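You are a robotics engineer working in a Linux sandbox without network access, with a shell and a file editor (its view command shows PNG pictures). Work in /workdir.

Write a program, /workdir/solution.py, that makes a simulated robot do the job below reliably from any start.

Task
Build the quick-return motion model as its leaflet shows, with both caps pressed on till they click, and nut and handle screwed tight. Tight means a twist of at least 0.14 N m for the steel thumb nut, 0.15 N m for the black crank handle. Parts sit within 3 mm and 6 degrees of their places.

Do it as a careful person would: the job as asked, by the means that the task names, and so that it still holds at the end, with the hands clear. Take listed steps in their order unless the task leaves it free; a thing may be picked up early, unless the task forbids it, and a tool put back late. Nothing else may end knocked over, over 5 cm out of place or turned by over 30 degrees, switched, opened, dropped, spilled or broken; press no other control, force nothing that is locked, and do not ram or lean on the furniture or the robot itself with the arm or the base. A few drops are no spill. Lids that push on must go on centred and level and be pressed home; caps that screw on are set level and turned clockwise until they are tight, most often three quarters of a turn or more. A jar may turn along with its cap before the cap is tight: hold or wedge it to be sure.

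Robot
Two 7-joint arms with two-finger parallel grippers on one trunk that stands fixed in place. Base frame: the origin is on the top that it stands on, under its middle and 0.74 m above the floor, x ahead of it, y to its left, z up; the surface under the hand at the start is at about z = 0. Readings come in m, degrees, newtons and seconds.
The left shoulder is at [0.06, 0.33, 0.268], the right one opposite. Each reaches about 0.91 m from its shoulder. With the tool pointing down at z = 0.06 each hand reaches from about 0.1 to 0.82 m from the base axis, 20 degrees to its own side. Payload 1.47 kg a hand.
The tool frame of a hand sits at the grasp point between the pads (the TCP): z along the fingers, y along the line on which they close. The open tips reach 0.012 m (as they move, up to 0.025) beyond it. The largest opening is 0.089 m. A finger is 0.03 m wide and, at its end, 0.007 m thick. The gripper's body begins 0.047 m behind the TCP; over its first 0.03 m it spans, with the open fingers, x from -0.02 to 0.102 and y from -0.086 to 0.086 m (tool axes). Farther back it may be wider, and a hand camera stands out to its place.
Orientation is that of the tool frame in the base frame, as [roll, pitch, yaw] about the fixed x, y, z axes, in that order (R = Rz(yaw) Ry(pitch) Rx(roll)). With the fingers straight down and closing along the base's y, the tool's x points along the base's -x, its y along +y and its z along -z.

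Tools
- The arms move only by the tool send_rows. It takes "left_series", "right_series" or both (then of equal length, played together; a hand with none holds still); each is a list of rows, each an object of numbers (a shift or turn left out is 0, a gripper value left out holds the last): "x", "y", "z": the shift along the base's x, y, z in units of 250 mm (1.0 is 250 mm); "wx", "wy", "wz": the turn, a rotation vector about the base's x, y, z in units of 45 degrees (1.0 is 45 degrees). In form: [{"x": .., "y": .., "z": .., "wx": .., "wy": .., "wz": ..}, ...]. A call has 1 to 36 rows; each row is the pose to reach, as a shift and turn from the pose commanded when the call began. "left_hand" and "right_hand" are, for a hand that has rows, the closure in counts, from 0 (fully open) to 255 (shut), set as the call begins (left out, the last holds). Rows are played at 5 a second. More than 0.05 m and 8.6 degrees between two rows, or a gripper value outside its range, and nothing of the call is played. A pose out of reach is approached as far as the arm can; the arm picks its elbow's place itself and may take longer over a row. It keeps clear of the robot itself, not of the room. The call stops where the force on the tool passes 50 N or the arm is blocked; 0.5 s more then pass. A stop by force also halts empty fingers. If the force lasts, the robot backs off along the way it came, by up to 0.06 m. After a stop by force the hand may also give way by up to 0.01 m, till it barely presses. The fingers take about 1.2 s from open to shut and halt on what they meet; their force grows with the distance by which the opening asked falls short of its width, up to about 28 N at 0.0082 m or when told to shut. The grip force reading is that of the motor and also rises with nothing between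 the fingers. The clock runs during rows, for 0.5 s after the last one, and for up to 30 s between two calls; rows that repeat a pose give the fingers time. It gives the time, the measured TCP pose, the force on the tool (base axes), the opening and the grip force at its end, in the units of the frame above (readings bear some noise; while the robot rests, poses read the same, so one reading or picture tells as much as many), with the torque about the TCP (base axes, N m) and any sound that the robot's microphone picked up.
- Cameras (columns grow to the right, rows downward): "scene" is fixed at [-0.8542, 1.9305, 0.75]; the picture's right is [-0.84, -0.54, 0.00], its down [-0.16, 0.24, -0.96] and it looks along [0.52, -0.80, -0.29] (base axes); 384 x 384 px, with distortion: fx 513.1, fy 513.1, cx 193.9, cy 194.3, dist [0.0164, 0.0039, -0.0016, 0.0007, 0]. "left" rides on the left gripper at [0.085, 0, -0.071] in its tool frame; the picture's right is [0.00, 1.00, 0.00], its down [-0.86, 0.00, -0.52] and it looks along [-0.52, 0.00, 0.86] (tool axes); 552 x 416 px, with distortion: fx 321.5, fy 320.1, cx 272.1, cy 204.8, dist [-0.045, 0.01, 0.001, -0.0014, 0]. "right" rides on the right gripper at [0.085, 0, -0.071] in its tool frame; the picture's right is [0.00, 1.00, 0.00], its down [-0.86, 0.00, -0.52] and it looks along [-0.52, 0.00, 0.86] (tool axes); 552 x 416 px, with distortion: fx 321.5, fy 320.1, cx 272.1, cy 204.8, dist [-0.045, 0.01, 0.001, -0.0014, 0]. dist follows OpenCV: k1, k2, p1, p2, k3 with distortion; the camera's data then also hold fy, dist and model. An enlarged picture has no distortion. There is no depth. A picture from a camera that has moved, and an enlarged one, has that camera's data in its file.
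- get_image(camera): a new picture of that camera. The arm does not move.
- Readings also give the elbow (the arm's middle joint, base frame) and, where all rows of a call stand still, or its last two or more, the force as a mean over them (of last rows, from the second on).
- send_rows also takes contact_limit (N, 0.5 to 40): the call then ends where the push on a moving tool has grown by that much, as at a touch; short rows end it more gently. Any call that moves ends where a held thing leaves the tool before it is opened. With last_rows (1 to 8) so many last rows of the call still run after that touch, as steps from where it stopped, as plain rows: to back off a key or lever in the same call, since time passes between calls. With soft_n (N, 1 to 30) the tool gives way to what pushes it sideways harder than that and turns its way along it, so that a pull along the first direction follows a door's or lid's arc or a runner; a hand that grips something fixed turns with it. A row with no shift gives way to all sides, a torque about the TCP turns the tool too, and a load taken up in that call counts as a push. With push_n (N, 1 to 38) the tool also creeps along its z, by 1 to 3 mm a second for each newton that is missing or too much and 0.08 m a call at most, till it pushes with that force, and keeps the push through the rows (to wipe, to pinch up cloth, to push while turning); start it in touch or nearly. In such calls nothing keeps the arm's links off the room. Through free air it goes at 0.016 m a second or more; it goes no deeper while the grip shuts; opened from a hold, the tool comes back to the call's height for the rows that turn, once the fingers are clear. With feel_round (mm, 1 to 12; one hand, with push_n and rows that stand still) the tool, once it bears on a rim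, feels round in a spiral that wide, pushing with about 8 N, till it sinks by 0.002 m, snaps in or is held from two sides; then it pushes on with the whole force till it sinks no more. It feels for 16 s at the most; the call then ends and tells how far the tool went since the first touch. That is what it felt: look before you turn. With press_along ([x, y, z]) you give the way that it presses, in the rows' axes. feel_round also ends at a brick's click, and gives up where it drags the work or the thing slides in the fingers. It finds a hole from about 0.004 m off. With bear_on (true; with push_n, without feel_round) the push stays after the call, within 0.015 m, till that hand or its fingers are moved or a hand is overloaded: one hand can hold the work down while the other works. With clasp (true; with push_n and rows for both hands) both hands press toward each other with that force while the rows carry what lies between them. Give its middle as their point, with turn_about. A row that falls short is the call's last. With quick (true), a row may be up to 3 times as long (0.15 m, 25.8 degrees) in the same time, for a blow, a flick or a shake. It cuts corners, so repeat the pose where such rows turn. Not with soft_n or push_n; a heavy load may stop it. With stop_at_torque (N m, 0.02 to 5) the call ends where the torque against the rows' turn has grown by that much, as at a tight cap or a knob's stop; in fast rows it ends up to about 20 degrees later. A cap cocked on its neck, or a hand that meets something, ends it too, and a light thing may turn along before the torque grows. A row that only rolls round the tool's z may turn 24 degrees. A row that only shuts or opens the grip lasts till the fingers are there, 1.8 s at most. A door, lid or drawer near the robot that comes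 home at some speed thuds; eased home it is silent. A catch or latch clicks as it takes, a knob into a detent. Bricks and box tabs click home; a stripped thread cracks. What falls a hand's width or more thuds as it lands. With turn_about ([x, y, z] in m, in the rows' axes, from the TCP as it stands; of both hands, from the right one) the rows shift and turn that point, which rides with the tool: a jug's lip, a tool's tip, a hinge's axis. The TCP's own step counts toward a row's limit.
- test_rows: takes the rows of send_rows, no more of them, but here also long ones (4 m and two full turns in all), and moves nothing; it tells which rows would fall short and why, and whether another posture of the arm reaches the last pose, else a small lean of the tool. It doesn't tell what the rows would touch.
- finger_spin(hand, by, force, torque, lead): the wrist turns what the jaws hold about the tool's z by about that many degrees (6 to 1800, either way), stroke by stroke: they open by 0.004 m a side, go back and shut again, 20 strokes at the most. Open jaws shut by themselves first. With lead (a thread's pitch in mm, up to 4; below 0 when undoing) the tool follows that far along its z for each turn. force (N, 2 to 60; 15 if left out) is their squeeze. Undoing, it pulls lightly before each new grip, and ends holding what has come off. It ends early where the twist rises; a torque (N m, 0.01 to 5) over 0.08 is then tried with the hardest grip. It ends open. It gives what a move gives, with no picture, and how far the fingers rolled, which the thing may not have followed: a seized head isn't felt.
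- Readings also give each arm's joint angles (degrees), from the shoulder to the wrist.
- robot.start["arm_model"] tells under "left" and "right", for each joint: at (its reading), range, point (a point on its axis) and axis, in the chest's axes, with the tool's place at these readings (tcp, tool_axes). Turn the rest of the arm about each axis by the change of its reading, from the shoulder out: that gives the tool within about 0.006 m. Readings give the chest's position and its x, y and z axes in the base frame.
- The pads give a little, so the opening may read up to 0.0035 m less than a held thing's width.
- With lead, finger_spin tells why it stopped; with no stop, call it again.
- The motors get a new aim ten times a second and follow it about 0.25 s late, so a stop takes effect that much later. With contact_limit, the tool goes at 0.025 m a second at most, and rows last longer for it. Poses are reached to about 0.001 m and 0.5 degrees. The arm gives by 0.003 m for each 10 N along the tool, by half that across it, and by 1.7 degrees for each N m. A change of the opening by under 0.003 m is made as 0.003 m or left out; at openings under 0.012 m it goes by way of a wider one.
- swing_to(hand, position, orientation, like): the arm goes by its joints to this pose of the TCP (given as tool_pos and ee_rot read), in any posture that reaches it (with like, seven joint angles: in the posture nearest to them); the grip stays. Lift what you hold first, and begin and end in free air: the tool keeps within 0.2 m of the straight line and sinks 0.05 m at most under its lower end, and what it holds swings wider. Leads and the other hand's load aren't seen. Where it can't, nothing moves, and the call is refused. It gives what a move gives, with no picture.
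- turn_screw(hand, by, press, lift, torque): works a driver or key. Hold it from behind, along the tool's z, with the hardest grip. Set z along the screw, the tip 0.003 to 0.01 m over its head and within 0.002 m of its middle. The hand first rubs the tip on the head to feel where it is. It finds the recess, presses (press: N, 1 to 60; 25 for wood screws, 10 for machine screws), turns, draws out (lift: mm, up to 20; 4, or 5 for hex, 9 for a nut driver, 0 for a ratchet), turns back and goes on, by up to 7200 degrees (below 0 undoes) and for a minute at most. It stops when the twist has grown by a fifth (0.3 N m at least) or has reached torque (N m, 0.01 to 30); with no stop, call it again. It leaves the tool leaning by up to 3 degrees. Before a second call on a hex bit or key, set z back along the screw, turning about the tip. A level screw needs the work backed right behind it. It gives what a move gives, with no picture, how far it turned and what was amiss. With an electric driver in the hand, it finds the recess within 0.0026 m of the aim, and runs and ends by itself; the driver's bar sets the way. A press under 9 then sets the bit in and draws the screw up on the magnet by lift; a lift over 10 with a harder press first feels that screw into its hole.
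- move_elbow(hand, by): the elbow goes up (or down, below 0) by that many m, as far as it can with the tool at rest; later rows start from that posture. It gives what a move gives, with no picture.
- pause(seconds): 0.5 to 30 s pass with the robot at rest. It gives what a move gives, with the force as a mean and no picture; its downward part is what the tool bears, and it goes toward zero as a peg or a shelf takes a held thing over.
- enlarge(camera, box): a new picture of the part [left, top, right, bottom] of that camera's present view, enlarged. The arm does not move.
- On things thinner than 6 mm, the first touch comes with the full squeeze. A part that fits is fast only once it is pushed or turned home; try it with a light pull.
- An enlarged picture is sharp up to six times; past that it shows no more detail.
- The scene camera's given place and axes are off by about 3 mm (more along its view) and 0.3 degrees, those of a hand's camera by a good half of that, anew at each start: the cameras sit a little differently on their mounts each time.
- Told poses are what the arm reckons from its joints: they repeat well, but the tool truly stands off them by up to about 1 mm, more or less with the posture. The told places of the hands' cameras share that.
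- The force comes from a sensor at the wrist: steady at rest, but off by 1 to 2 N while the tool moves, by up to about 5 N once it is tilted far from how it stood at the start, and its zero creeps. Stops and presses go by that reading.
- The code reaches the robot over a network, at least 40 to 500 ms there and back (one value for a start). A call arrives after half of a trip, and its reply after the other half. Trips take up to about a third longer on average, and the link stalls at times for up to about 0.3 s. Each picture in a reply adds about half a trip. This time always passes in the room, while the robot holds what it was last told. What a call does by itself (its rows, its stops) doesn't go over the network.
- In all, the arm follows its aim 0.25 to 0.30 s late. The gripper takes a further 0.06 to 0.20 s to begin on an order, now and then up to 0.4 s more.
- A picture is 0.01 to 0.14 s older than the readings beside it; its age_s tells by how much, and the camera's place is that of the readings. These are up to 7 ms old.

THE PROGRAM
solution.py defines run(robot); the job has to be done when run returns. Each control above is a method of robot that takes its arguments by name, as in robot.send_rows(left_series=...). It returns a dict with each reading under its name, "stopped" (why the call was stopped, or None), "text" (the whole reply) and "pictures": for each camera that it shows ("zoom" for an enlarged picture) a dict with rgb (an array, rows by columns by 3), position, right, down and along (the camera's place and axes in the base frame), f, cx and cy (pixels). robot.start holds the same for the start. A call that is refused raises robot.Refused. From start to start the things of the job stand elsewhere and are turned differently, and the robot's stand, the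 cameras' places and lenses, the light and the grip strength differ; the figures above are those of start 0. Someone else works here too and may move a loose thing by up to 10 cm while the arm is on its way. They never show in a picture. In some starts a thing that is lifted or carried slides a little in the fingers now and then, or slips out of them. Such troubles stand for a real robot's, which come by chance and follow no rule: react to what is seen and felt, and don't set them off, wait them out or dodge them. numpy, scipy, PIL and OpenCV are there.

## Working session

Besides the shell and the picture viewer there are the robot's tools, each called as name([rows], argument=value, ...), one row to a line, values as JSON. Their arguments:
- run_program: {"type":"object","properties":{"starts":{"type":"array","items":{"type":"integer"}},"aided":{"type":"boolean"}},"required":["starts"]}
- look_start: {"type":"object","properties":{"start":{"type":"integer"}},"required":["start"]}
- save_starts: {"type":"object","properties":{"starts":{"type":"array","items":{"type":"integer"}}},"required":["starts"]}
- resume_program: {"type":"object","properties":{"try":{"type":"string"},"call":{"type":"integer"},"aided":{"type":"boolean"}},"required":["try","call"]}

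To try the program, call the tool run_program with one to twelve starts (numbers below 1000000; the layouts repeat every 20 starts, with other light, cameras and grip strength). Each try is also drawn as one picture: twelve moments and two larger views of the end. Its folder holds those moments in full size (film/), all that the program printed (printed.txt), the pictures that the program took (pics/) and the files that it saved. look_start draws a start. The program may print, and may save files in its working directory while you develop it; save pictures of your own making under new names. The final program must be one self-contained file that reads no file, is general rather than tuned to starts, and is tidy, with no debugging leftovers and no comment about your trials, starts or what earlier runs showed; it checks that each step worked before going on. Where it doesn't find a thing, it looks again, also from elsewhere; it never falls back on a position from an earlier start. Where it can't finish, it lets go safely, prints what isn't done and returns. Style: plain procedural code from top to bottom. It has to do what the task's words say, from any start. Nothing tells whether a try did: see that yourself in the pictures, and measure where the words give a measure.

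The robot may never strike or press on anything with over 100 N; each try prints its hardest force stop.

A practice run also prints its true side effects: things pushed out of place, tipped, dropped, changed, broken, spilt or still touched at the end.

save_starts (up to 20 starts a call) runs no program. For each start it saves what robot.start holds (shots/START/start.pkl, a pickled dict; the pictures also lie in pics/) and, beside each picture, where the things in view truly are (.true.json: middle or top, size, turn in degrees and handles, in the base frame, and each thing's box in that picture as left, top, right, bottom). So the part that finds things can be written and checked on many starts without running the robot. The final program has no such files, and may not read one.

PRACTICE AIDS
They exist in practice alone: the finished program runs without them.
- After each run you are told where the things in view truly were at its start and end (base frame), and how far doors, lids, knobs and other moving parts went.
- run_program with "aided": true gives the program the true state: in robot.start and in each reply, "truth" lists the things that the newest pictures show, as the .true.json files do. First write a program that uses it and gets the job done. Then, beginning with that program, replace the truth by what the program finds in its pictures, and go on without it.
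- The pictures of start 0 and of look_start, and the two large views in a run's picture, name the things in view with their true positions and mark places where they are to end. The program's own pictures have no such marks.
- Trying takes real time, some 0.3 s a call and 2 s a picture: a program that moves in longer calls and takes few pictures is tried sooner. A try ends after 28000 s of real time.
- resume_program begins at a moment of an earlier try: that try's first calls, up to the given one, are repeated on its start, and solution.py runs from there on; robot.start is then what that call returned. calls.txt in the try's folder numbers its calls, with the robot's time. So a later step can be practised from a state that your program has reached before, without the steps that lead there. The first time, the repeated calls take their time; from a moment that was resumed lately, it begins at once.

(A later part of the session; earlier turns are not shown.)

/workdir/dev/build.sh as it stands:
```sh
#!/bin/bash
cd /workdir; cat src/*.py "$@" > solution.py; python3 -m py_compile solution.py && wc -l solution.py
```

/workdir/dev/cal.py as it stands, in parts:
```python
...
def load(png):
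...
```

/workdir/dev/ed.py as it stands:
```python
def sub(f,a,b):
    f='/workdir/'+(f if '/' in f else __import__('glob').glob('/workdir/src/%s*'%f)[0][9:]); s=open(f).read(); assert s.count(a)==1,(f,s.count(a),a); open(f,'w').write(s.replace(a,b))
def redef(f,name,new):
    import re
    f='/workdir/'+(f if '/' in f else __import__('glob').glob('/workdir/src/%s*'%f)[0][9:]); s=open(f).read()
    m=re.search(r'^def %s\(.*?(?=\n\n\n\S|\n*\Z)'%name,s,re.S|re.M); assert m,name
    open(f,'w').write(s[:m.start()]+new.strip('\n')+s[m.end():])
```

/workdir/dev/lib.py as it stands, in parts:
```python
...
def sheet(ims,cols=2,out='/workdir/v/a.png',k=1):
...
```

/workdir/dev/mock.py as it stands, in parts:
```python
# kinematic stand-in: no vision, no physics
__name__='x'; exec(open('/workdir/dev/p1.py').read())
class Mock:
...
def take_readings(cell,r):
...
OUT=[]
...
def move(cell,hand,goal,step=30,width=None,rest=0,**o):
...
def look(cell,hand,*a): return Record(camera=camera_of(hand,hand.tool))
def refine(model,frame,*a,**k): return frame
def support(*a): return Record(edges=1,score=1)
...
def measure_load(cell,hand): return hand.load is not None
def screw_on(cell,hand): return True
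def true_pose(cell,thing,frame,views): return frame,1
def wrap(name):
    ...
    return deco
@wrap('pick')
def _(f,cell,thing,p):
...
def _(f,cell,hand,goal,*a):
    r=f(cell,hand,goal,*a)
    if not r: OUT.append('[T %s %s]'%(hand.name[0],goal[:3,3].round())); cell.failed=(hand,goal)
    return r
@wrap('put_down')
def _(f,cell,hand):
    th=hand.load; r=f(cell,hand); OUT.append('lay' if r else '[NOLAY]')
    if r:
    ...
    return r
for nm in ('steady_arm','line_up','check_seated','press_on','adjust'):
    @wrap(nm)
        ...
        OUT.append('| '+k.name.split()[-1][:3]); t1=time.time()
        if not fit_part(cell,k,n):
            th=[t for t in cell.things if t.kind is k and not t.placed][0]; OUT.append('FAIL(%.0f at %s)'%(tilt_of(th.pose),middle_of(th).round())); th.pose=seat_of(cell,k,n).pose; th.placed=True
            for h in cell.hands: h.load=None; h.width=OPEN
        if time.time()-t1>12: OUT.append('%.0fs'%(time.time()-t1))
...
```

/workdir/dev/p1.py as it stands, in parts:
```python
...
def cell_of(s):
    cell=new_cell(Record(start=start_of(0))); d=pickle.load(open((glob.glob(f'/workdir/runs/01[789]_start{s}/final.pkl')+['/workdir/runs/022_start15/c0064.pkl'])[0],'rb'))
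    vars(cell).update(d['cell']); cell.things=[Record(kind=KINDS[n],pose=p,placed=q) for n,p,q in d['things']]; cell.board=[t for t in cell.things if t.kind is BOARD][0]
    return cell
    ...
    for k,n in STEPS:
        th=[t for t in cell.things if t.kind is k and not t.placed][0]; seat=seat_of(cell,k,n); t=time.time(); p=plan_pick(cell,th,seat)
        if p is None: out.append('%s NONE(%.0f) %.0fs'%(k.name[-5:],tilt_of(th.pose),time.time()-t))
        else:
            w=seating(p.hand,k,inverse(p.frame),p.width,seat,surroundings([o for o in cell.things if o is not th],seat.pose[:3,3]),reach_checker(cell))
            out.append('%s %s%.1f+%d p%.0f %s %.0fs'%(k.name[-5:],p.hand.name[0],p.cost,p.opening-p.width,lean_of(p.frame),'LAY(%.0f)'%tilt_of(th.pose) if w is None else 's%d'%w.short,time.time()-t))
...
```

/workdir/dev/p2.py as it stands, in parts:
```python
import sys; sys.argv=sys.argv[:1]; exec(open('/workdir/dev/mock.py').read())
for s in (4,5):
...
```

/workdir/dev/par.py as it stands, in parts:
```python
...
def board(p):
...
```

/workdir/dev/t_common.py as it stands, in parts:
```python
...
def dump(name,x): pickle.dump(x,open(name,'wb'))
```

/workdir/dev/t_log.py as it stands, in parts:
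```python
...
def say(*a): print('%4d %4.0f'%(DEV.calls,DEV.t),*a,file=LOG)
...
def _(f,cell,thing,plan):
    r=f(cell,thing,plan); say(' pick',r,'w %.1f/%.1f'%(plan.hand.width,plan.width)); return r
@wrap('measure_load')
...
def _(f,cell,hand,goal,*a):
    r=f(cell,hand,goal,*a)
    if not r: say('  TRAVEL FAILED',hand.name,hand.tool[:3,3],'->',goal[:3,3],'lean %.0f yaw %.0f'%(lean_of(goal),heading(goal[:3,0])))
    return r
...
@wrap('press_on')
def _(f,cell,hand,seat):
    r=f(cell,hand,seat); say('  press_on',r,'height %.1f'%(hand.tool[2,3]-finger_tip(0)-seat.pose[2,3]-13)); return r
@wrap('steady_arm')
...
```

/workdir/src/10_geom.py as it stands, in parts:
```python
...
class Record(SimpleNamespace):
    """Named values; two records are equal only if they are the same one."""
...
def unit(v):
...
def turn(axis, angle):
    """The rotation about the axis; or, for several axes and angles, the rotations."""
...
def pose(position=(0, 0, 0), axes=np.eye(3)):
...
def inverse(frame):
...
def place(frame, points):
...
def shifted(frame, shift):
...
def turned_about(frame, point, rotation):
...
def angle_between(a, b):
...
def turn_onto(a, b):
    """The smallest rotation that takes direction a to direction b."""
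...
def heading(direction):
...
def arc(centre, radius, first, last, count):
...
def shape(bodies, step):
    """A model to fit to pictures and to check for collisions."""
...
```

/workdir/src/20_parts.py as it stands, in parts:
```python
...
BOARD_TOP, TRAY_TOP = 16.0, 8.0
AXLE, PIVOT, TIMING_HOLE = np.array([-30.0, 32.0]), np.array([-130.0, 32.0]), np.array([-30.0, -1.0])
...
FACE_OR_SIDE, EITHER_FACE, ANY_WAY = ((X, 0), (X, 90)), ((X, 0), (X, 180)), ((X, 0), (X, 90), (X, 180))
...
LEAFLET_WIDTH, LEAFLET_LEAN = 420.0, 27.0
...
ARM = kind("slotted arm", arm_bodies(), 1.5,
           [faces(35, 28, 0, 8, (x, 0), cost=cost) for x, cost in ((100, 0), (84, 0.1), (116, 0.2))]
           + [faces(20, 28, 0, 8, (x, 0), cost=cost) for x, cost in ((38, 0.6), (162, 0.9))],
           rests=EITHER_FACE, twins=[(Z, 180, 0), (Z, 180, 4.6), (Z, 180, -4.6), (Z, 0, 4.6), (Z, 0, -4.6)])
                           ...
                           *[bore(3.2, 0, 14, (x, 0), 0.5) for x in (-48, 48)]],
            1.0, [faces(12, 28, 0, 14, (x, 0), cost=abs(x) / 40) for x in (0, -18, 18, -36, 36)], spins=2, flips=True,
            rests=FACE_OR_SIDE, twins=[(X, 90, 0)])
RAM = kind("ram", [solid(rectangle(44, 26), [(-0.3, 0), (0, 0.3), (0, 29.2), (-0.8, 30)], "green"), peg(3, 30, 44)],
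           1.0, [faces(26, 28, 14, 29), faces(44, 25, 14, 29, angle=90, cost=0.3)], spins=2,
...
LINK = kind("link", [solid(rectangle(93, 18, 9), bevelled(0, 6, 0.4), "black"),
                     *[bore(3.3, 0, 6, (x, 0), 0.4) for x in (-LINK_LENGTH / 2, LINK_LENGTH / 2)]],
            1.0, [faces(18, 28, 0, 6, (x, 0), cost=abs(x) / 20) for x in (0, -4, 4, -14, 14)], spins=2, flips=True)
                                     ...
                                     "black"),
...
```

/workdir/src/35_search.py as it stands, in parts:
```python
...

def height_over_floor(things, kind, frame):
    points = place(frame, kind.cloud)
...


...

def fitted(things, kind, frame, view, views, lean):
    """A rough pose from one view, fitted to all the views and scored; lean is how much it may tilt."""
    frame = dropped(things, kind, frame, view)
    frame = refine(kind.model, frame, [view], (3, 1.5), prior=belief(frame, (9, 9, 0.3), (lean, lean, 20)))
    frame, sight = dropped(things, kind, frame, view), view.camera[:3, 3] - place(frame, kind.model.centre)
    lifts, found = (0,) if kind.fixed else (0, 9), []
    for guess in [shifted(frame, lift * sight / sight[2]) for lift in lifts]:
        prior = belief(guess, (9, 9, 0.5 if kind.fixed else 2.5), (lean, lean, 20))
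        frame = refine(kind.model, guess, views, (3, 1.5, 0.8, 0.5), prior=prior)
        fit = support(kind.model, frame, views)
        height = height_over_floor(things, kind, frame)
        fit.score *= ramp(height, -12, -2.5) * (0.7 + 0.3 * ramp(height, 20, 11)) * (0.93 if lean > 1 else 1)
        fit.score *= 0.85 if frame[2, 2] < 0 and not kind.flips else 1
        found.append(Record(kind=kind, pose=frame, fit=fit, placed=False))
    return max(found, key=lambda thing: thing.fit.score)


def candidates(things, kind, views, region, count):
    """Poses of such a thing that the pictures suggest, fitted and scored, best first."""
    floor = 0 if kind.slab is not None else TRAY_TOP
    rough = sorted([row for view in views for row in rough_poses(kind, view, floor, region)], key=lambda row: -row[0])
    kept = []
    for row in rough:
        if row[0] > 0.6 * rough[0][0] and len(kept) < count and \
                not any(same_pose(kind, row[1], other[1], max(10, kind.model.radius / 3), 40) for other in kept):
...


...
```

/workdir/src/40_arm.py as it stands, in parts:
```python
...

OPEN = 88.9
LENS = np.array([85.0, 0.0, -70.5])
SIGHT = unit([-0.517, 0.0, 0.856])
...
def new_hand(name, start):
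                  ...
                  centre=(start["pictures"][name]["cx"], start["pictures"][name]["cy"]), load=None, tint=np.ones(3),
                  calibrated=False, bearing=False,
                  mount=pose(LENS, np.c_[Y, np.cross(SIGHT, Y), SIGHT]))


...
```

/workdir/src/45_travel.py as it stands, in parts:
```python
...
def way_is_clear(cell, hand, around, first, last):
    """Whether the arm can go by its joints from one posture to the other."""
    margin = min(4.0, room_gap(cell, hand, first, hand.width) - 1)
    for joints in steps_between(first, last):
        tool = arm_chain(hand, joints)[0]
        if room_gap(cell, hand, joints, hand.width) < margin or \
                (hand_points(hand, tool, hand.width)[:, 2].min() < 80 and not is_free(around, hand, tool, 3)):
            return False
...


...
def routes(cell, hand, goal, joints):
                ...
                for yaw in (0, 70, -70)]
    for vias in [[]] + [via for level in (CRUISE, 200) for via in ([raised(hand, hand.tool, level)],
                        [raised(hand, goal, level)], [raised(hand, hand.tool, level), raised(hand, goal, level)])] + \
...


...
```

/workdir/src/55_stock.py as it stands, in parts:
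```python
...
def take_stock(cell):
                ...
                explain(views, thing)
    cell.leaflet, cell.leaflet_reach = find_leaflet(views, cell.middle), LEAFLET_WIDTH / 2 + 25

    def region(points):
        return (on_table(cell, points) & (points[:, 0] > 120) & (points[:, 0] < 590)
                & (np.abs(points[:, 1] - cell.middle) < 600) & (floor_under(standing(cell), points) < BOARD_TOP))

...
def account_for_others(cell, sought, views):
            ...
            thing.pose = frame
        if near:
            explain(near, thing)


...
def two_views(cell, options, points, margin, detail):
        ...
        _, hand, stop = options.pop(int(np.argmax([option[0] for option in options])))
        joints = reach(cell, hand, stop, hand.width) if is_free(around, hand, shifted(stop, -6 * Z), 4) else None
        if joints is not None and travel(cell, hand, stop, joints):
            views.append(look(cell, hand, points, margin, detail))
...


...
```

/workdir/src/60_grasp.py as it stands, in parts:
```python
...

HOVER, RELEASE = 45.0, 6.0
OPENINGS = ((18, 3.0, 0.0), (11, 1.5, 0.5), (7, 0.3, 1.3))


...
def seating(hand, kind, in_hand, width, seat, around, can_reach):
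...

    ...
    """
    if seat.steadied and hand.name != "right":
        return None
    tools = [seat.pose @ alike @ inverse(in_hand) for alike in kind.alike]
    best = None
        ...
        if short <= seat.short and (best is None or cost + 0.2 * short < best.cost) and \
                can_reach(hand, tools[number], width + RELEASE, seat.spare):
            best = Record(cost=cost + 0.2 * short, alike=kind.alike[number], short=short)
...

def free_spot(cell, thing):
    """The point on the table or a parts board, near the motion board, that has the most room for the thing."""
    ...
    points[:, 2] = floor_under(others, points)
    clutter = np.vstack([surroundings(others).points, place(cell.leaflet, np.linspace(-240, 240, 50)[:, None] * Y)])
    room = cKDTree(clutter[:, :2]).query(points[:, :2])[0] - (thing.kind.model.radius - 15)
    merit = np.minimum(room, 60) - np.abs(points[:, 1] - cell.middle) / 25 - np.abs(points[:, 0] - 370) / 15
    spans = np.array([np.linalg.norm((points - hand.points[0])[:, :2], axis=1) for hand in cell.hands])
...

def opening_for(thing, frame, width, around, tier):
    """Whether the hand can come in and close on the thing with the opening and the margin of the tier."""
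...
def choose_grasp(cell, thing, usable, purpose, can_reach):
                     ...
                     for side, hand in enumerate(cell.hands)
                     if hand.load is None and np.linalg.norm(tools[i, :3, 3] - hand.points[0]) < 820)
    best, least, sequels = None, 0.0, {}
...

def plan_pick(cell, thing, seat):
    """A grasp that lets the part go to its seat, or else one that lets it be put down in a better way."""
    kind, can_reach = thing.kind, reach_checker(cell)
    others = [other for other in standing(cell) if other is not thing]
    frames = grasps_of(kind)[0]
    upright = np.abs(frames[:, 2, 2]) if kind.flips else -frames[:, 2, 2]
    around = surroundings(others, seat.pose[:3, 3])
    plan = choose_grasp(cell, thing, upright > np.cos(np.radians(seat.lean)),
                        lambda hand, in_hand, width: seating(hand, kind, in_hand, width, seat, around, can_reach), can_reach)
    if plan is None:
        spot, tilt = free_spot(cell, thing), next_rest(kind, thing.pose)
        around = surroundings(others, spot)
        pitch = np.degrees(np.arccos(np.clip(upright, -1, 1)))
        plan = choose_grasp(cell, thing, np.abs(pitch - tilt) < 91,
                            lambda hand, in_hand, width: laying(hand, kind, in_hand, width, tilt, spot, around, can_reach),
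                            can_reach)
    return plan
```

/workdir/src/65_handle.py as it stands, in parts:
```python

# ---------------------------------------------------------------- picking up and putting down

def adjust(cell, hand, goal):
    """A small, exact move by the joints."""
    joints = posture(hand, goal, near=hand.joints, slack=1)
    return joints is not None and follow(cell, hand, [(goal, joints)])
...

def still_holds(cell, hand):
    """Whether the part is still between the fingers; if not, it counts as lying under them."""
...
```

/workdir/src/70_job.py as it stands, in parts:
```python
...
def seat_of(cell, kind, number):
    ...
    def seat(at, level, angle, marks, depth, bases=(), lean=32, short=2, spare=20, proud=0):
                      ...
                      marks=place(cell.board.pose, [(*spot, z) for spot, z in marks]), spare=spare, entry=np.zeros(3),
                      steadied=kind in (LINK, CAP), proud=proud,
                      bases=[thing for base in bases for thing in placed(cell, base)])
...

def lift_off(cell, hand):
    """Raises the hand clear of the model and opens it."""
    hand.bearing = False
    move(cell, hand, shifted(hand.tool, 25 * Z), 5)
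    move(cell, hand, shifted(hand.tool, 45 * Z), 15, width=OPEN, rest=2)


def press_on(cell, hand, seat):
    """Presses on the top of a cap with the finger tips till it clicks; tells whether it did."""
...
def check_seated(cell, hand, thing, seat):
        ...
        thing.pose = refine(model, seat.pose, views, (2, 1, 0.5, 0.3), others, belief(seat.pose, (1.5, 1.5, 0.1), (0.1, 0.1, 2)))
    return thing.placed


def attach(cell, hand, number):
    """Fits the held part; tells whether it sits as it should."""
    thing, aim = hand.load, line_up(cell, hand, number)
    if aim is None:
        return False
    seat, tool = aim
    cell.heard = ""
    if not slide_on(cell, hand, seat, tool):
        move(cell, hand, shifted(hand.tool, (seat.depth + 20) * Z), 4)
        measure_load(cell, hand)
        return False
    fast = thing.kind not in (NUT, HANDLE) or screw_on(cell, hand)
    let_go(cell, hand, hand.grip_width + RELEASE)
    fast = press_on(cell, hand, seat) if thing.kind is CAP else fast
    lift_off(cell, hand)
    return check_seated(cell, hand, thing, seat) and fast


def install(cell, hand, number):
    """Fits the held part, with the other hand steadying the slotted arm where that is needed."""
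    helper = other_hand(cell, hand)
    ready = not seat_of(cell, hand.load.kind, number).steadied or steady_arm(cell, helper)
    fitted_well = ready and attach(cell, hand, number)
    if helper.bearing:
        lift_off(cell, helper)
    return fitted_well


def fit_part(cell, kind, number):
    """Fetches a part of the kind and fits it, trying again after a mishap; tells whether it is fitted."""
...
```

```bash
cd /workdir && cp -r src /tmp/src_bak1 && cat > /tmp/e.py <<'EOF'
exec(open('/workdir/dev/ed.py').read())
# ---- parts: rail grips on its faces
redef('20','faces','''
def faces(width, length, bottom, top, at=(0, 0), angle=0.0, cost=0.0, roll=0.0):
    """Two opposite faces that the fingers can take; they run along the x axis of the frame."""
    spots = np.meshgrid(np.linspace(-length / 2, length / 2, 7), [0], np.linspace(-0.45, 0.45, 9) * (top - bottom))
    return Record(frame=pose((*at, (bottom + top) / 2), turn(Z, angle) @ turn(X, roll)), width=width, length=length,
                  cost=cost, spots=np.reshape(spots, (3, -1)).T)
''')
sub('20','''for x in (0, -18, 18, -36, 36)], spins=2, flips=True,
            rests=FACE_OR_SIDE, twins=[(X, 90, 0)])''','''for x in (0, -18, 18, -36, 36)]
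            + [faces(14, 28, 1, 13, (x, 0), roll=90) for x in (-48, 48)],
            spins=2, flips=True, rests=FACE_OR_SIDE, twins=[(X, 90, 0)])''')
# ---- search on the model
redef('35','fitted','''
def fitted(things, kind, frame, view, views, lean):
    """A rough pose from one view, fitted to all the views and scored; lean is how much it may tilt."""
    perched = over_model(things, place(frame, [kind.model.centre]))[0]
    frame = frame if perched else dropped(things, kind, frame, view)
    frame = refine(kind.model, frame, [view], (3, 1.5), prior=belief(frame, (9, 9, 0.3), (lean, lean, 20)))
    frame = frame if perched else dropped(things, kind, frame, view)
    sight, found = view.camera[:3, 3] - place(frame, kind.model.centre), []
    for lift in (0,) if kind.fixed else (0, -6, 6) if perched else (0, 9):
        guess = shifted(frame, lift * sight / sight[2])
        guess = refine(kind.model, guess, views, (3, 1.5, 0.8, 0.5),
                       prior=belief(guess, (9, 9, 0.5 if kind.fixed else 2.5), (lean, lean, 20)))
        fit, height = support(kind.model, guess, views), height_over_floor(things, kind, guess)
        fit.score *= (0.93 if lean > 1 else 1) * (0.85 if guess[2, 2] < 0 and not kind.flips else 1)
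        fit.score *= 1 if perched else ramp(height, -12, -2.5) * (0.7 + 0.3 * ramp(height, 20, 11))
        found.append(Record(kind=kind, pose=guess, fit=fit, placed=False))
    return max(found, key=lambda thing: thing.fit.score)
''')
sub('35','''def height_over_floor(''','''def over_model(things, points):
    return floor_under(things, points) == BOARD_TOP


def height_over_floor(''')
sub('35','''    floor = 0 if kind.slab is not None else TRAY_TOP
    rough = sorted([row for view in views for row in rough_poses(kind, view, floor, region)], key=lambda row: -row[0])
    kept = []
    for row in rough:
''','''    rough, kept = [], []
    for view, floor in itertools.product(views, (0,) if kind.fixed else (TRAY_TOP, BOARD_TOP, 30, 45)):
        rough += rough_poses(kind, view, floor,
                             lambda points: region(points) & (over_model(things, points) == (floor > TRAY_TOP)))
    rough.sort(key=lambda row: -row[0])
    for row in rough:
''')
sub('55','''& (floor_under(standing(cell), points) < BOARD_TOP))''','''& ~over_model(standing(cell), points))''')
sub('55','''        if near:
            explain(near, thing)''','''        if near and (not thing.placed or thing.kind.model.colour == sought.kind.model.colour):
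            explain(near, thing)''')
# ---- shunned postures
sub('40','calibrated=False, bearing=False,','calibrated=False, bearing=False, shunned=[],')
sub('40','''        if joints is not None and abs(joints[6]) < 171 - spare and room_gap(cell, hand, joints, width) > margin \\
                and not (other.bearing and arms_gap(hand, joints, other, other.joints) < 28):
            return joints''','''        if joints is None or abs(joints[6]) > 171 - spare or any(np.abs(joints - bad).max() < 8 for bad in hand.shunned):
            continue
        if room_gap(cell, hand, joints, width) > margin and \\
                not (other.bearing and arms_gap(hand, joints, other, other.joints) < APART):
            return joints''')
sub('40','OPEN = 88.9\n','OPEN, APART = 88.9, 24.0\n')
redef('45','travel','''
def travel(cell, hand, goal):
    """Takes the tool to the goal through free air; tells whether it got there. A posture that fails is shunned."""
    for _ in range(3):
        joints, began = reach(cell, hand, goal, hand.width), hand.joints
        if joints is None:
            break
        for way in routes(cell, hand, goal, joints):
            if make_room(cell, hand, postures_along(hand, way)) and follow(cell, hand, way):
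                return True
            if np.abs(hand.joints - began).max() > 1:
                break
        hand.shunned.append(joints)
    return False
''')
sub('55','''        joints = reach(cell, hand, stop, hand.width) if is_free(around, hand, shifted(stop, -6 * Z), 4) else None
        if joints is not None and travel(cell, hand, stop, joints):''','''        if is_free(around, hand, shifted(stop, -6 * Z), 4) and travel(cell, hand, stop):''')
sub('45','''    margin = min(4.0, room_gap(cell, hand, first, hand.width) - 1)
''','''    margin, top = min(4.0, room_gap(cell, hand, first, hand.width) - 1), around.points[:, 2].max(initial=60) + 20
''')
sub('45','[:, 2].min() < 80 and not','[:, 2].min() < top and not')
sub('45','for level in (CRUISE, 200) for','for level in (CRUISE, 200, 290) for')
# ---- grasps
redef('60','reach_checker','''
def bearing_pose(cell, angle, height):
    """The pose of a hand whose shut fingers stand so high over the slotted arm, beside its pivot."""
    arm = next(thing for thing in cell.things if thing.kind is ARM)
    return pose(place(arm.pose, (24, 0, 8 + finger_tip(0) + height)), pointing_down(heading(arm.pose[:3, 0]) + angle))


def steadying(cell, hand, joints):
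    """The angle at which the other hand can bear on the slotted arm with most room for this posture, or None."""
    helper, gaps = other_hand(cell, hand), {None: APART + 8}
    for angle in range(0, 360, 45):
        low, high = [reach(cell, helper, bearing_pose(cell, angle, height), OPEN * (height > 0)) for height in (0, HOVER)]
        if low is not None and high is not None:
            gaps[angle] = arms_gap(hand, joints, helper, low) - 10 * wrist_cost(helper, bearing_pose(cell, angle, 0))
    return max(gaps, key=gaps.get)


def reach_checker(cell):
    """A test of whether a hand can take a pose, which remembers its answers for poses that are nearly the same."""
    known = {}

    def can_reach(hand, tool, width, spare=0.0, steadied=False):
        key = (hand.name, spare, *np.round(tool[:3, 3] / 25), *np.round(tool[:3, :2].ravel() * 8))
        if key not in known:
            joints = reach(cell, hand, tool, width, spare=spare)
            known[key] = (joints is not None and reach(cell, hand, tool @ BACK, width, spare=spare) is not None
                          and (not steadied or other_hand(cell, hand).bearing or steadying(cell, hand, joints) is not None))
        return known[key]

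    return can_reach
''')
sub('60','HOVER, RELEASE = 45.0, 6.0\n','HOVER, RELEASE = 45.0, 6.0\nBACK = pose((0, 0, -HOVER))\n')
sub('60','''    if seat.steadied and hand.name != "right":
        return None
''','')
sub('60','width + RELEASE, seat.spare):','width + RELEASE, seat.spare, seat.steadied):')
sub('60','if hand.load is None and np.linalg','if hand.load is None and not hand.bearing and np.linalg')
sub('60','''def opening_for(''','''def offering(hand, kind, in_hand, width, can_reach):
    """The best way to hold a part out by one end, upright, for the other hand to take; or None."""
    if place(in_hand, kind.model.centre)[0] > -30:
        return None
    tools = [pose((x, 0, 200), turn(Z, yaw)) @ alike @ inverse(in_hand)
             for x in (380, 340) for yaw in (0, 20, -20, 40, -40) for alike in kind.alike]
    ways = [Record(cost=angle_between(tool[:3, 2], unit(tool[:3, 3] - hand.points[0]) - hand.outward * Y) / 60, tool=tool)
            for tool in tools]
    return next((way for way in sorted(ways, key=lambda way: way.cost)[:12] if can_reach(hand, way.tool, width)), None)


def opening_for(''')
redef('60','plan_pick','''
def plan_pick(cell, thing, seat):
    """A grasp that lets the part go to its seat, or else be put down in a better way, or be handed over."""
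    kind, can_reach = thing.kind, reach_checker(cell)
    others = [other for other in standing(cell) if other is not thing]
    frames, spot, tilt = grasps_of(kind)[0], free_spot(cell, thing), next_rest(kind, thing.pose)
    pitch = np.degrees(np.arccos(np.clip(np.abs(frames[:, 2, 2]) if kind.flips else -frames[:, 2, 2], -1, 1)))
    by_faces = np.abs(frames[:, 2, 1]) > 0.5
    at_seat, at_spot = surroundings(others, seat.pose[:3, 3]), surroundings(others, spot)
    for usable, purpose in (
            (pitch < seat.lean, lambda hand, *held: seating(hand, kind, *held, seat, at_seat, can_reach)),
            (~by_faces & (np.abs(pitch - tilt) < 91), lambda hand, *held: laying(hand, kind, *held, tilt, spot, at_spot, can_reach)),
            (by_faces, lambda hand, *held: offering(hand, kind, *held, can_reach))):
        plan = choose_grasp(cell, thing, usable, purpose, can_reach)
        if plan is not None:
            return plan
    return None
''')
sub('60','''    clutter = np.vstack([surroundings(others).points, place(cell.leaflet, np.linspace(-240, 240, 50)[:, None] * Y)])
    room = cKDTree(clutter[:, :2]).query(points[:, :2])[0] - (thing.kind.model.radius - 15)
''','''    room = clutter_map(cell, others).query(points[:, :2])[0] - (thing.kind.model.radius - 15)
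''')
sub('60','''def free_spot(''','''def clutter_map(cell, things):
    """A tree of the points, seen from above, that are taken by the things, the leaflet and the robot's feet."""
    feet = [arc(hand.points[0], 110, 0, 360, 60) for hand in cell.hands] + [arc((0, 0), 100, 0, 360, 60)]
    leaflet = place(cell.leaflet, np.linspace(-1, 1, 80)[:, None] * cell.leaflet_reach * Y)
    return cKDTree(np.vstack([surroundings(things).points[:, :2], leaflet[:, :2], *feet]))


def free_spot(''')
# ---- handling
redef('65','pick','''
def grip(cell, thing, plan):
    """Closes the fingers on the part as planned; tells whether they hold it."""
    hand, model = plan.hand, thing.kind.model
    if not travel(cell, hand, thing.pose @ plan.frame @ BACK):
        return False
    points = place(thing.pose, thing.kind.cloud[::10])
    view = look(cell, hand, points[np.linalg.norm(points - hand.tool[:3, 3], axis=1) < 110], 10, 4)
    frame = refine(model, thing.pose, [view], (2.5, 1.2, 0.6, 0.3), prior=belief(thing.pose, (2, 2, 0.4), (1, 1, 2)))
    if support(model, frame, [view]).edges < 0.25:
        return False
    thing.pose, goal = frame, frame @ plan.frame
    set_fingers(cell, hand, plan.opening)
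    left = advance(cell, hand, goal, goal[:3, 2], 6, 5) if adjust(cell, hand, goal @ BACK) else HOVER
    if left < 3:
        if abs(hand.force[2]) > 2.5:
            withdraw(cell, hand, 1)
        missed = place(inverse(hand.tool), goal[:3, 3]) * (1, 0, 1)
        set_fingers(cell, hand, 0)
        if -5 < hand.width - plan.width < 2:
            hand.load, hand.grip_width, hand.squeezed = thing, plan.width, hand.width
            hand.in_hand = hand.gripped = pose(missed) @ inverse(plan.frame)
            return True
        set_fingers(cell, hand, plan.opening)
    withdraw(cell, hand)
    set_fingers(cell, hand, OPEN)
    return False


def lift(cell, hand):
    """Lifts the gripped part; tells whether it came along."""
    move(cell, hand, shifted(hand.tool, 25 * Z), 3)
    move(cell, hand, shifted(hand.tool, 55 * Z), 12)
    return measure_load(cell, hand)


def hand_over(cell, giver, seat):
    """Passes a part that is held by its top and bottom faces to the other hand; tells whether that hand got it."""
    thing = giver.load
    way = offering(giver, thing.kind, giver.in_hand, giver.grip_width, reach_checker(cell))
    if way is None or not travel(cell, giver, way.tool) or not still_holds(cell, giver):
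        return False
    thing.pose, giver.load, giver.bearing = giver.tool @ giver.in_hand, None, True
    plan = plan_pick(cell, thing, seat)
    taken = plan is not None and grip(cell, thing, plan)
    giver.bearing = False
    if not taken:
        giver.load = thing
        return False
    set_fingers(cell, giver, giver.grip_width + 30)
    withdraw(cell, giver, 80)
    set_fingers(cell, giver, OPEN)
    return lift(cell, plan.hand)


def shove(cell, thing):
    """Pushes a part that no grasp suits a little way along, to where it has more room; tells whether it could."""
    others, centre = [other for other in standing(cell) if other is not thing], middle_of(thing)
    points, clutter = place(thing.pose, thing.kind.cloud[::3]), clutter_map(cell, others)
    around, floors, options = surroundings(others, centre), floor_under(others, points), []
    for angle, hand, side in itertools.product(range(0, 360, 20), cell.hands, (90, -90)):
        way, level = turn(Z, angle) @ X, floors.max() + 2.5
        local = (points - centre) @ turn(Z, angle)
        behind = local[np.abs(local[:, 1]) < 17, 0].min() - 16
        first = pose(centre * (1, 1, 0) + behind * way + (level + finger_tip(0)) * Z, pointing_down(angle + side))
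        if floor_under(others, points + SHOVE * way).max() <= floors.min():
            rooms = [clutter.query((points + share * SHOVE * way)[:, :2])[0].min() for share in (0, 0.5, 1)]
            merit = min(rooms[2], 25) - 10 * (rooms[1] < rooms[0] - 1) - 5 * wrist_cost(hand, first)
            options.append((merit, hand, first, shifted(first, (SHOVE + 9) * way)))
    for _, hand, first, last in sorted(options, key=lambda option: -option[0]):
        if all(hand_gap(around, tool, 0, 1) > 1.5 and reach(cell, hand, tool, 0) is not None for tool in (first, last)) \\
                and travel(cell, hand, first @ BACK):
            set_fingers(cell, hand, 0)
            if advance(cell, hand, first, -Z, 6, 5) < 2:
                move(cell, hand, last, 3, contact_limit=12)
                thing.pose = shifted(thing.pose, unit(last[:3, 3] - first[:3, 3]) * SHOVE)
            lift_off(cell, hand)
            return True
    return False
''')
sub('65','''# ---------------------------------------------------------------- picking up and putting down
''','''# ---------------------------------------------------------------- picking up and putting down

SHOVE = 26.0

''')
sub('65','''def still_holds(''','''def lift_off(cell, hand):
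    """Raises the empty hand clear of what it has touched, and opens it."""
    hand.bearing = False
    move(cell, hand, shifted(hand.tool, 25 * Z), 5)
    move(cell, hand, shifted(hand.tool, 45 * Z), 15, width=OPEN, rest=2)


def still_holds(''')
sub('70','''def lift_off(cell, hand):
    """Raises the hand clear of the model and opens it."""
    hand.bearing = False
    move(cell, hand, shifted(hand.tool, 25 * Z), 5)
    move(cell, hand, shifted(hand.tool, 45 * Z), 15, width=OPEN, rest=2)


''','')
# ---- job
sub('70','steadied=kind in (LINK, CAP), proud=proud,','steadied=kind is LINK or (kind is CAP and number == 1), proud=proud,')
redef('70','steady_arm','''
def steady_arm(cell, hand, seat):
    """Has the other hand bear on the slotted arm beside its pivot, so that it can't tip when its far end is pressed."""
    helper, way = other_hand(cell, hand), seating_now(cell, hand, seat)
    joints = reach(cell, hand, seat.pose @ way.alike @ inverse(hand.in_hand), hand.width, spare=seat.spare)
    angle = None if joints is None else steadying(cell, hand, joints)
    if angle is None or not travel(cell, helper, bearing_pose(cell, angle, HOVER)):
        return False
    if not refit_assembly(cell, [], [look(cell, helper, place(cell.board.pose, [(*PIVOT, 40)]), 50, 3.5)]):
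        find_board_again(cell)
        return False
    set_fingers(cell, helper, 0)
    helper.bearing = True
    if not adjust(cell, helper, bearing_pose(cell, angle, 30)):
        return False
    advance(cell, helper, bearing_pose(cell, angle, -2), -Z, 14, 8)
    press(cell, helper, 38, 12, bear_on=True)
    return abs(helper.tool[2, 3] - bearing_pose(cell, angle, 0)[2, 3]) < 3
''')
redef('70','screw_on','''
def screw_on(cell, hand, level):
    """Turns the held nut or handle down to about the level of the tool; tells whether it got tight."""
    for _ in range(6):
        reply = take_readings(cell, cell.robot.finger_spin(hand=hand.name, by=1800, force=25, torque=TIGHT, lead=PITCH))
        if reply["stopped"] or hand.tool[2, 3] < level - 3:
            return "torque" in str(reply["stopped"])
    return False
''')
redef('70','attach','''
def attach(cell, hand, number):
    """Puts the held part on, makes it fast and lets go; gives its seat, or None if it didn't go on."""
    kind, aim = hand.load.kind, line_up(cell, hand, number)
    if aim is None:
        return None
    seat, tool = aim
    cell.heard = ""
    if not slide_on(cell, hand, seat, tool) and "snap" not in cell.heard:
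        move(cell, hand, shifted(hand.tool, (seat.depth + 20) * Z), 4)
        measure_load(cell, hand)
        return None
    seat.fast = kind not in (NUT, HANDLE) or screw_on(cell, hand, tool[2, 3])
    let_go(cell, hand, hand.grip_width + RELEASE)
    if kind is CAP:
        seat.fast = press_on(cell, hand, seat)
    lift_off(cell, hand)
    return seat
''')
redef('70','install','''
def install(cell, hand, number):
    """Fits the held part, with the other hand's help where it is needed; tells whether it sits as it should."""
    thing, helper = hand.load, other_hand(cell, hand)
    seat = seat_of(cell, thing.kind, number)
    seat = attach(cell, hand, number) if not seat.steadied or steady_arm(cell, hand, seat) else None
    if helper.bearing:
        lift_off(cell, helper)
    thing.placed = seat is not None and check_seated(cell, hand, thing, seat) and seat.fast
    return thing.placed
''')
redef('70','fit_part','''
def fetch(cell, thing, seat):
    """Finds the part and picks it up, or shifts it if it can't be picked up; tells whether there is still hope."""
    if not locate(cell, thing):
        return False
    plan = plan_pick(cell, thing, seat)
    if plan is None:
        return shove(cell, thing)
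    if grip(cell, thing, plan):
        lift(cell, plan.hand)
    return True


def fit_part(cell, kind, number):
    """Fetches a part of the kind and fits it, trying again after a mishap; tells whether it is fitted."""
    thing = min((thing for thing in cell.things if thing.kind is kind and not thing.placed),
                key=lambda thing: thing.pose is None)
    for attempt in range(16):
        hand, seat = holder_of(cell, thing), seat_of(cell, kind, number)
        for arm in cell.hands if attempt % 6 == 0 else ():
            arm.shunned.clear()
        if hand is None:
            if not fetch(cell, thing, seat):
                return False
        elif seating_now(cell, hand, seat) is not None:
            if install(cell, hand, number):
                return True
        elif abs(hand.in_hand[1, 2]) < 0.5 or not hand_over(cell, hand, seat):
            if still_holds(cell, hand):
                put_down(cell, hand)
    return False
''')
sub('70','''    return thing.placed


def attach''','''    return thing.placed


def attach''')
# ---- dev
sub('dev/t_log.py',"@wrap('pick')","@wrap('grip')")
sub('dev/t_log.py',"say(' pick',r,","say(' grip',r,")
sub('dev/t_log.py','''def _(f,cell,hand):
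    r=f(cell,hand); say('  steady',r,''','''def _(f,cell,hand,seat):
    r=f(cell,hand,seat); hand=other_hand(cell,hand); say('  steady',r,hand.name,''')
sub('dev/t_log.py',"    if not r: say('  TRAVEL FAILED'","    if not r and len(hand.shunned)>n: say('  TRAVEL FAILED'")
sub('dev/t_log.py','''    r=f(cell,hand,goal,*a)
    if not r and''','''    n=len(hand.shunned); r=f(cell,hand,goal,*a)
    if not r and''')
open('/workdir/dev/t_log.py','a').write('''for nm in ('hand_over','shove','find_board_again','locate'):
    @wrap(nm)
    def _(f,*a,nm=nm):
        r=f(*a)
        if nm!='locate' or not r: say(' '+nm.upper(),r)
        return r
''')
sub('dev/mock.py',"@wrap('pick')","@wrap('grip')")
sub('dev/mock.py',"def screw_on(cell,hand)","def screw_on(cell,hand,l)")
sub('dev/mock.py','''    r=f(cell,hand,goal,*a)
    if not r: OUT''','''    n=len(hand.shunned); r=f(cell,hand,goal,*a)
    if not r and len(hand.shunned)>n: OUT''')
sub('dev/mock.py',"for nm in ('steady_arm',","""@wrap('shove')
def _(f,cell,th):
    a=middle_of(th); r=f(cell,th); OUT.append('shove %s %s'%(r,(middle_of(th)-a).round()))
    if r and tilt_of(th.pose)<50: th.pose=turned_about(th.pose,middle_of(th),turn_onto(th.pose[:3,2],Z)); th.pose=shifted(th.pose,-Z*height_over_floor(standing(cell),th.kind,th.pose))
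    return r
for nm in ('hand_over','steady_arm',""")
sub('dev/mock.py',"for h in cell.hands: h.load=None; h.width=OPEN","for h in cell.hands: h.load=None; h.width=OPEN; h.bearing=False")
sub('dev/p1.py',"    vars(cell).update(d['cell']);","    vars(cell).update(d['cell']); cell.leaflet_reach=LEAFLET_WIDTH/2+12;")
sub('55','LEAFLET_WIDTH / 2 + 25','LEAFLET_WIDTH / 2 + 12')
EOF
python3 /tmp/e.py; python3 - <<'EOF'
__name__='x'; exec(open('/workdir/dev/p1.py').read())
print([t['name'] for t in json.load(open('data/truth0.json'))])
for s in range(20):
    c=cell_of(s); ts=[t for t in json.load(open(f'data/truth{s}.json')) if 'leaf' in t['name'] or 'card' in t['name']]
    print(s,c.leaflet[:2,3].round(),round(heading(c.leaflet[:3,0]),1),[(np.array(t['centre'][:2])*1000,t['yaw']) for t in ts],end=' | ')
EOF
timeout 500 python3 dev/mock.py 1 2 3 6 14 | cut -c1-900
```

```text
['motion board', 'blue crank wheel', 'orange timing pin', 'yellow slotted arm', 'brass slide block', 'guide rail', 'guide rail', 'green ram', 'black link', 'curved red arrow', 'double red arrow', 'white push cap', 'white push cap', 'steel thumb nut', 'black crank handle', 'parts board', 'parts board']
0 [537.  30.] -1.0 [] | 1 [530.  39.] 0.0 [(array([624.,  40.]), -90.0)] | 2 [532.  10.] 0.0 [] | 3 [532.  62.] 0.0 [] | 4 [536. -38.] -0.5 [(array([630., -38.]), -90.0)] | 5 [524. -73.] 0.5 [] | 6 [ 532. -188.] 0.0 [(array([ 626., -190.]), -90.0)] | 7 [528.  25.] -3.5 [(array([622.,  19.]), -93.0)] | 8 [533. -35.] 0.0 [] | 9 [ 534. -202.] 0.5 [] | 10 [ 532. -140.] 0.0 [] | 11 [ 517. -144.] 4.5 [(array([ 610., -137.]), -85.0)] | 12 [536. 203.] -0.5 [] | 13 [532. -39.] 0.0 [(array([626., -40.]), -90.0)] | 14 [537. -56.] -0.5 [] | 15 [532. -90.] 0.0 [(array([626., -90.]), -90.0)] | 16 [533. -90.] 0.0 [(array([626.,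 -90.]), -90.0)] | 17 [534. -74.] -1.0 [(array([628., -74.]), -91.0)] | 18 [532. -33.] 0.0 [(array([626., -32.]), -90.0)] | 19 [ 533. -139.] 0.0 [(array([ 626., -140.]), -90.0)] | 1 18s 160 | whe l4.2p30 | pin l0.7 | arm l1.8 | blo l2.7 | rai r2.8+7p90 l2.4 [gap 123 -21] | rai r1.5 | ram r0.8 | lin r1.8p15 | cap l0.7 | cap r1.3 | han l0.4 | nut l0.2 | arr r1.1 | arr r1.5
2 65s 202 | whe l0.7 | pin | arm l1.2 | blo l4.3+11p15 | rai r0.8 | rai r1.1 | ram r0.7 | lin r2.2p15 | cap l0.7 | cap l3.9p90 lay 25 r0.6 [T r [197. -93. 107.]] [T r [ 207. -127.  107.]] [T r [157. -72. 107.]] [T r [ 185. -115.  132.]] [T r [ 173. -137.  107.]] [T r [ 225. -136.  107.]] [T r [ 196. -149.  107.]] [T r [ 173. -137.  132.]] [T r [145. -94. 132.]] [T r [ 196. -149.  132.]] [T r [123. -83. 107.]] [T r [146. -38. 107.]] [T r [ 213. -158.  132.]] [T r [ 134. -116.  132.]] [T r [ 163. -103.  162.]] [gap 53 4] | han l0.4 | nut l2.2p15 lay 5 r0.2 | arr r1.7 lay 0 l1.0 l0.7 FAIL(0 at [340. 326.  14.]) 46s | arr r1.9
3 41s 179 | whe r1.2 | pin l0.7 | arm l3.7+11 | blo l2.8 | rai r1.0 | rai r0.7 | ram l1.4 | lin r1.1p15 lay 10 l2.7 [T l [164.  60. 107.]] [T l [139.  59. 107.]] [T l [165.  35. 107.]] [T l [140.   9. 132.]] [T l [165.  35. 162.]] [T l [164.  60. 162.]] [T l [234.  61. 132.]] [T l [139.  59. 162.]] [T l [141. -41. 162.]] [T l [141. -16. 132.]] [T l [184.  60. 107.]] [T l [234.  61. 107.]] [T l [165.  10. 107.]] [T l [184.  85. 107.]] [T l [234.  86. 107.]] [T l [184.  85. 132.]] [T l [185.  10. 107.]] [T l [210.  36. 132.]] [T l [139.  84. 107.]] [T l [164.  85. 162.]] [T l [166. -15. 107.]] [T l [139.  84. 162.]] [T l [209.  61. 162.]] 25s | cap l0.6 | cap l3.1p15 [T l [178.  13. 108.]] [T l [168. -10. 108.]] [T l [188.  36. 108.]] [T l [182. -38. 108.]] [T l [155.  23. 108.]] [T l [159.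 -28. 108.]] [T l [196.  54. 108.]] [T l [205. -48. 108.]] [T l [188.  36. 133.]] [T l [145.   1. 108
6 12s 161 | whe r1.0 | pin l1.1 | arm l1.8 | blo r3.0 | rai r2.1+11 | rai r0.9 | ram r0.7 | lin r1.4p15 | cap r1.0 | cap r0.9 | han r0.4 | nut l0.3 | arr shove True [-26.   0.   0.] r0.8 | arr r1.9
14 141s 386 | whe l2.7p15 | pin l0.7 | arm l1.0 | blo l2.7 | rai r1.2 | rai shove False [0. 0. 0.] FAIL(90 at [ 174. -295.    5.]) | ram r1.0 | lin r1.7p15 [no line_up] [no check_seated] r1.5p15 FAIL(0 at [335. -83.  51.]) | cap l0.7 [no check_seated] l0.9 FAIL(0 at [312. -49.  73.]) 27s | cap shove False [0. 0. 0.] FAIL(0 at [339. 248.  15.]) | han shove True [ 5. 26.  0.] l1.3 [T l [312. -40. 176.]] [no line_up] [T l [ 370. -290.   87.]] [T l [ 361. -271.   79.]] [NOLAY] FAIL(0 at [465. 161.  19.]) | nut shove True [-26.   0.   0.] l1.3 lay 0 r0.5 FAIL(0 at [ 370. -290.   15.]) | arr r1.3 lay 0 r1.1 FAIL(0 at [ 340. -330.   14.]) 50s | arr r1.6 lay 0 r1.1 FAIL(0 at [ 370. -320.   14.]) 33s
```

```bash
cd /workdir && ls runs/018_start8/pics | head -5; ls runs/018_start8/pics | wc -l; ls runs/018_start8/film shots/8/pics; python3 - <<'EOF'
import cv2,numpy as np
ims=[cv2.imread(f'/workdir/shots/8/pics/000_{c}.png') for c in ('scene','left','right')]
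a=cv2.resize(ims[0][100:330,60:330],None,fx=2.4,fy=2.4,interpolation=cv2.INTER_CUBIC)
b=ims[2]; H=max(a.shape[0],b.shape[0])
cv2.imwrite('/workdir/v/a.png',np.hstack([cv2.copyMakeBorder(i,0,H-i.shape[0],0,0,0) for i in (a,b)]))
EOF
```

```text
000_left.json
000_left.png
000_right.json
000_right.png
000_scene.json
192
runs/018_start8/film:
00_0s.png
01_11s.png
02_22s.png
03_33s.png
04_44s.png
05_89s.png
06_109s.png
07_122s.png
08_137s.png
09_153s.png
10_172s.png
11_190s.png

shots/8/pics:
000_left.json
000_left.png
000_left.true.json
000_right.json
000_right.png
000_right.true.json
000_scene.json
000_scene.png
000_scene.true.json
```

View /workdir/v/a.png

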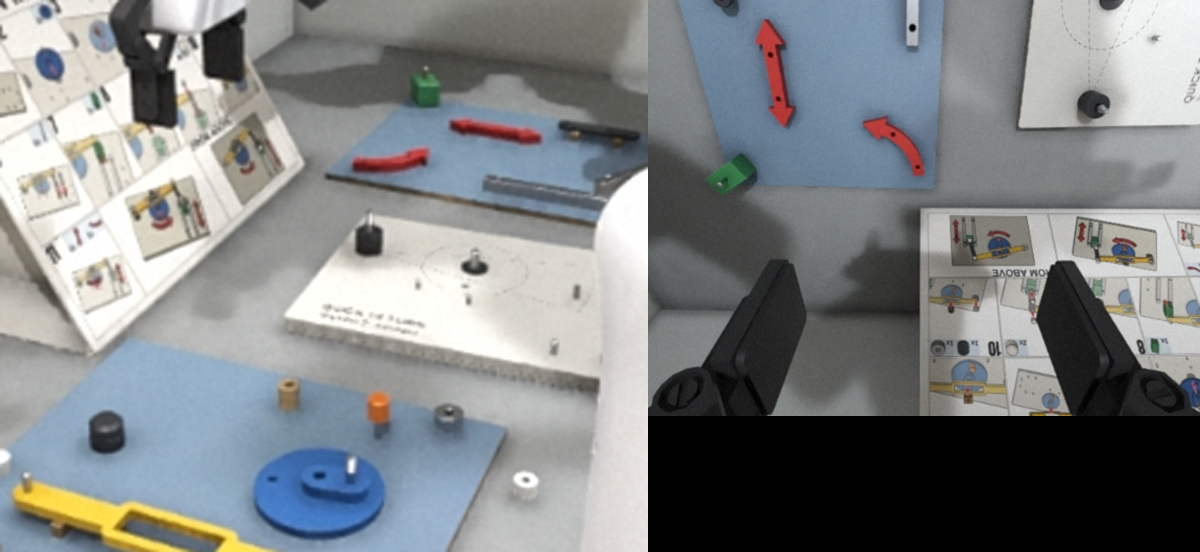

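```bash
cd /workdir && python3 - <<'EOF'
exec(open('/workdir/dev/lib.py').read())
rows=[]
for f in glob.glob('runs/0[01]*/pics/*.json'):
    if 'true' in f: continue
    try: d=json.load(open(f))
    except: continue
    if 'position' not in d or 'scene' in f: continue
    c=pose(np.array(d['position'])*1000,np.c_[d['right'],d['down'],d['along']]); v=Record(camera=c,focal=d['f'],centre=np.array([d['cx'],d['cy']]))
    px,dep=project(v,np.array([[70,0,110],[50,0,0],[0,0,110.]]))
    if (px>10).all() and (px<[540,405]).all() and dep.min()>50: rows.append((round(d['f']/dep[0],2),f,c[:3,3].round().tolist()))
rows.sort(reverse=True); print(len(rows)); 
for r in rows[:8]: print(r)
ims=[]
boxes=np.array([[(-110,-50,0),(55,50,85)],[(-110,-30,85),(75,30,130)],[(-220,-25,130),(10,25,400)]],float)
for _,f,_ in rows[:4]:
    d=json.load(open(f)); im=cv2.imread(f[:-5]+'.png'); v=Record(camera=pose(np.array(d['position'])*1000,np.c_[d['right'],d['down'],d['along']]),focal=d['f'],centre=np.array([d['cx'],d['cy']]))
    for b in boxes[:2]:
        p=project(v,box_corners(b))[0].astype(int)
        for i in range(8):
            for k in (1,2,4):
                if not i&k: cv2.line(im,tuple(map(int,p[i])),tuple(map(int,p[i|k])),(0,0,255),1)
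    ims.append(im)
sheet(ims)
EOF
```

```text
0Traceback (most recent call last):
  File "<stdin>", line 23, in <module>
  File "<string>", line 18, in sheet
ValueError: max() iterable argument is empty
```

View /workdir/v/a.png

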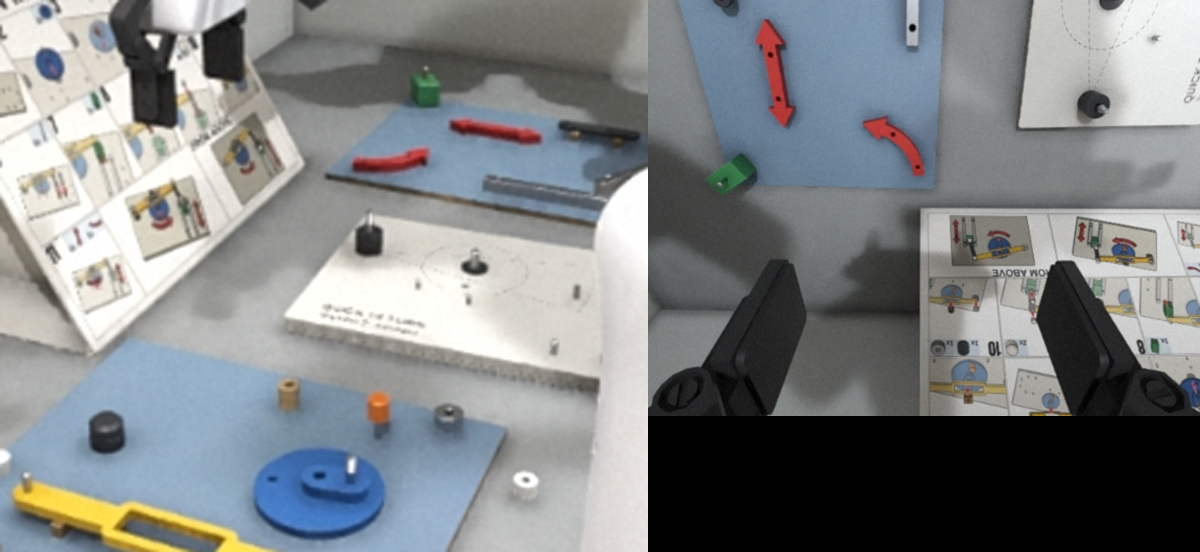

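```bash
cd /workdir && cat > dev/t_mast.py <<'EOF'

import pickle
def run(robot):
    cell=new_cell(robot); cell.leaflet=pose((533,-35,0)); cell.leaflet_reach=222; cell.wall=-660; L,R=cell.hands; vs=[]
    for hand,yaw,slant,dist in ((R,0,25,330),(R,-75,50,300),(L,75,50,300),(L,0,62,300)):
        g=viewpoint(np.array([30,0,70.]),yaw,slant,dist,10); ok=travel(cell,hand,g); print(hand.name,yaw,ok)
        if ok: vs.append(enlargement(cell,hand,(90,20),(460,300)))
    pickle.dump(vs,open('vs.pkl','wb'))
    for yaw in (90,-90):
      for hand in (R,):
        if not travel(cell,hand,pose((230,-4,140),pointing_down(yaw))): print('no',yaw); continue
        set_fingers(cell,hand,19)
        for z in (45,90):
            ps=[pose((230,-4,z),pointing_down(yaw))]+[pose((x,-4,z),pointing_down(yaw)) for x in range(190,79,-5)]
            r=robot.test_rows(right_series=rows_along(ps,hand.tool)); print(yaw,z,r['text'][:500])
EOF
dev/build.sh dev/t_mast.py
```

```text
2217 solution.py
```

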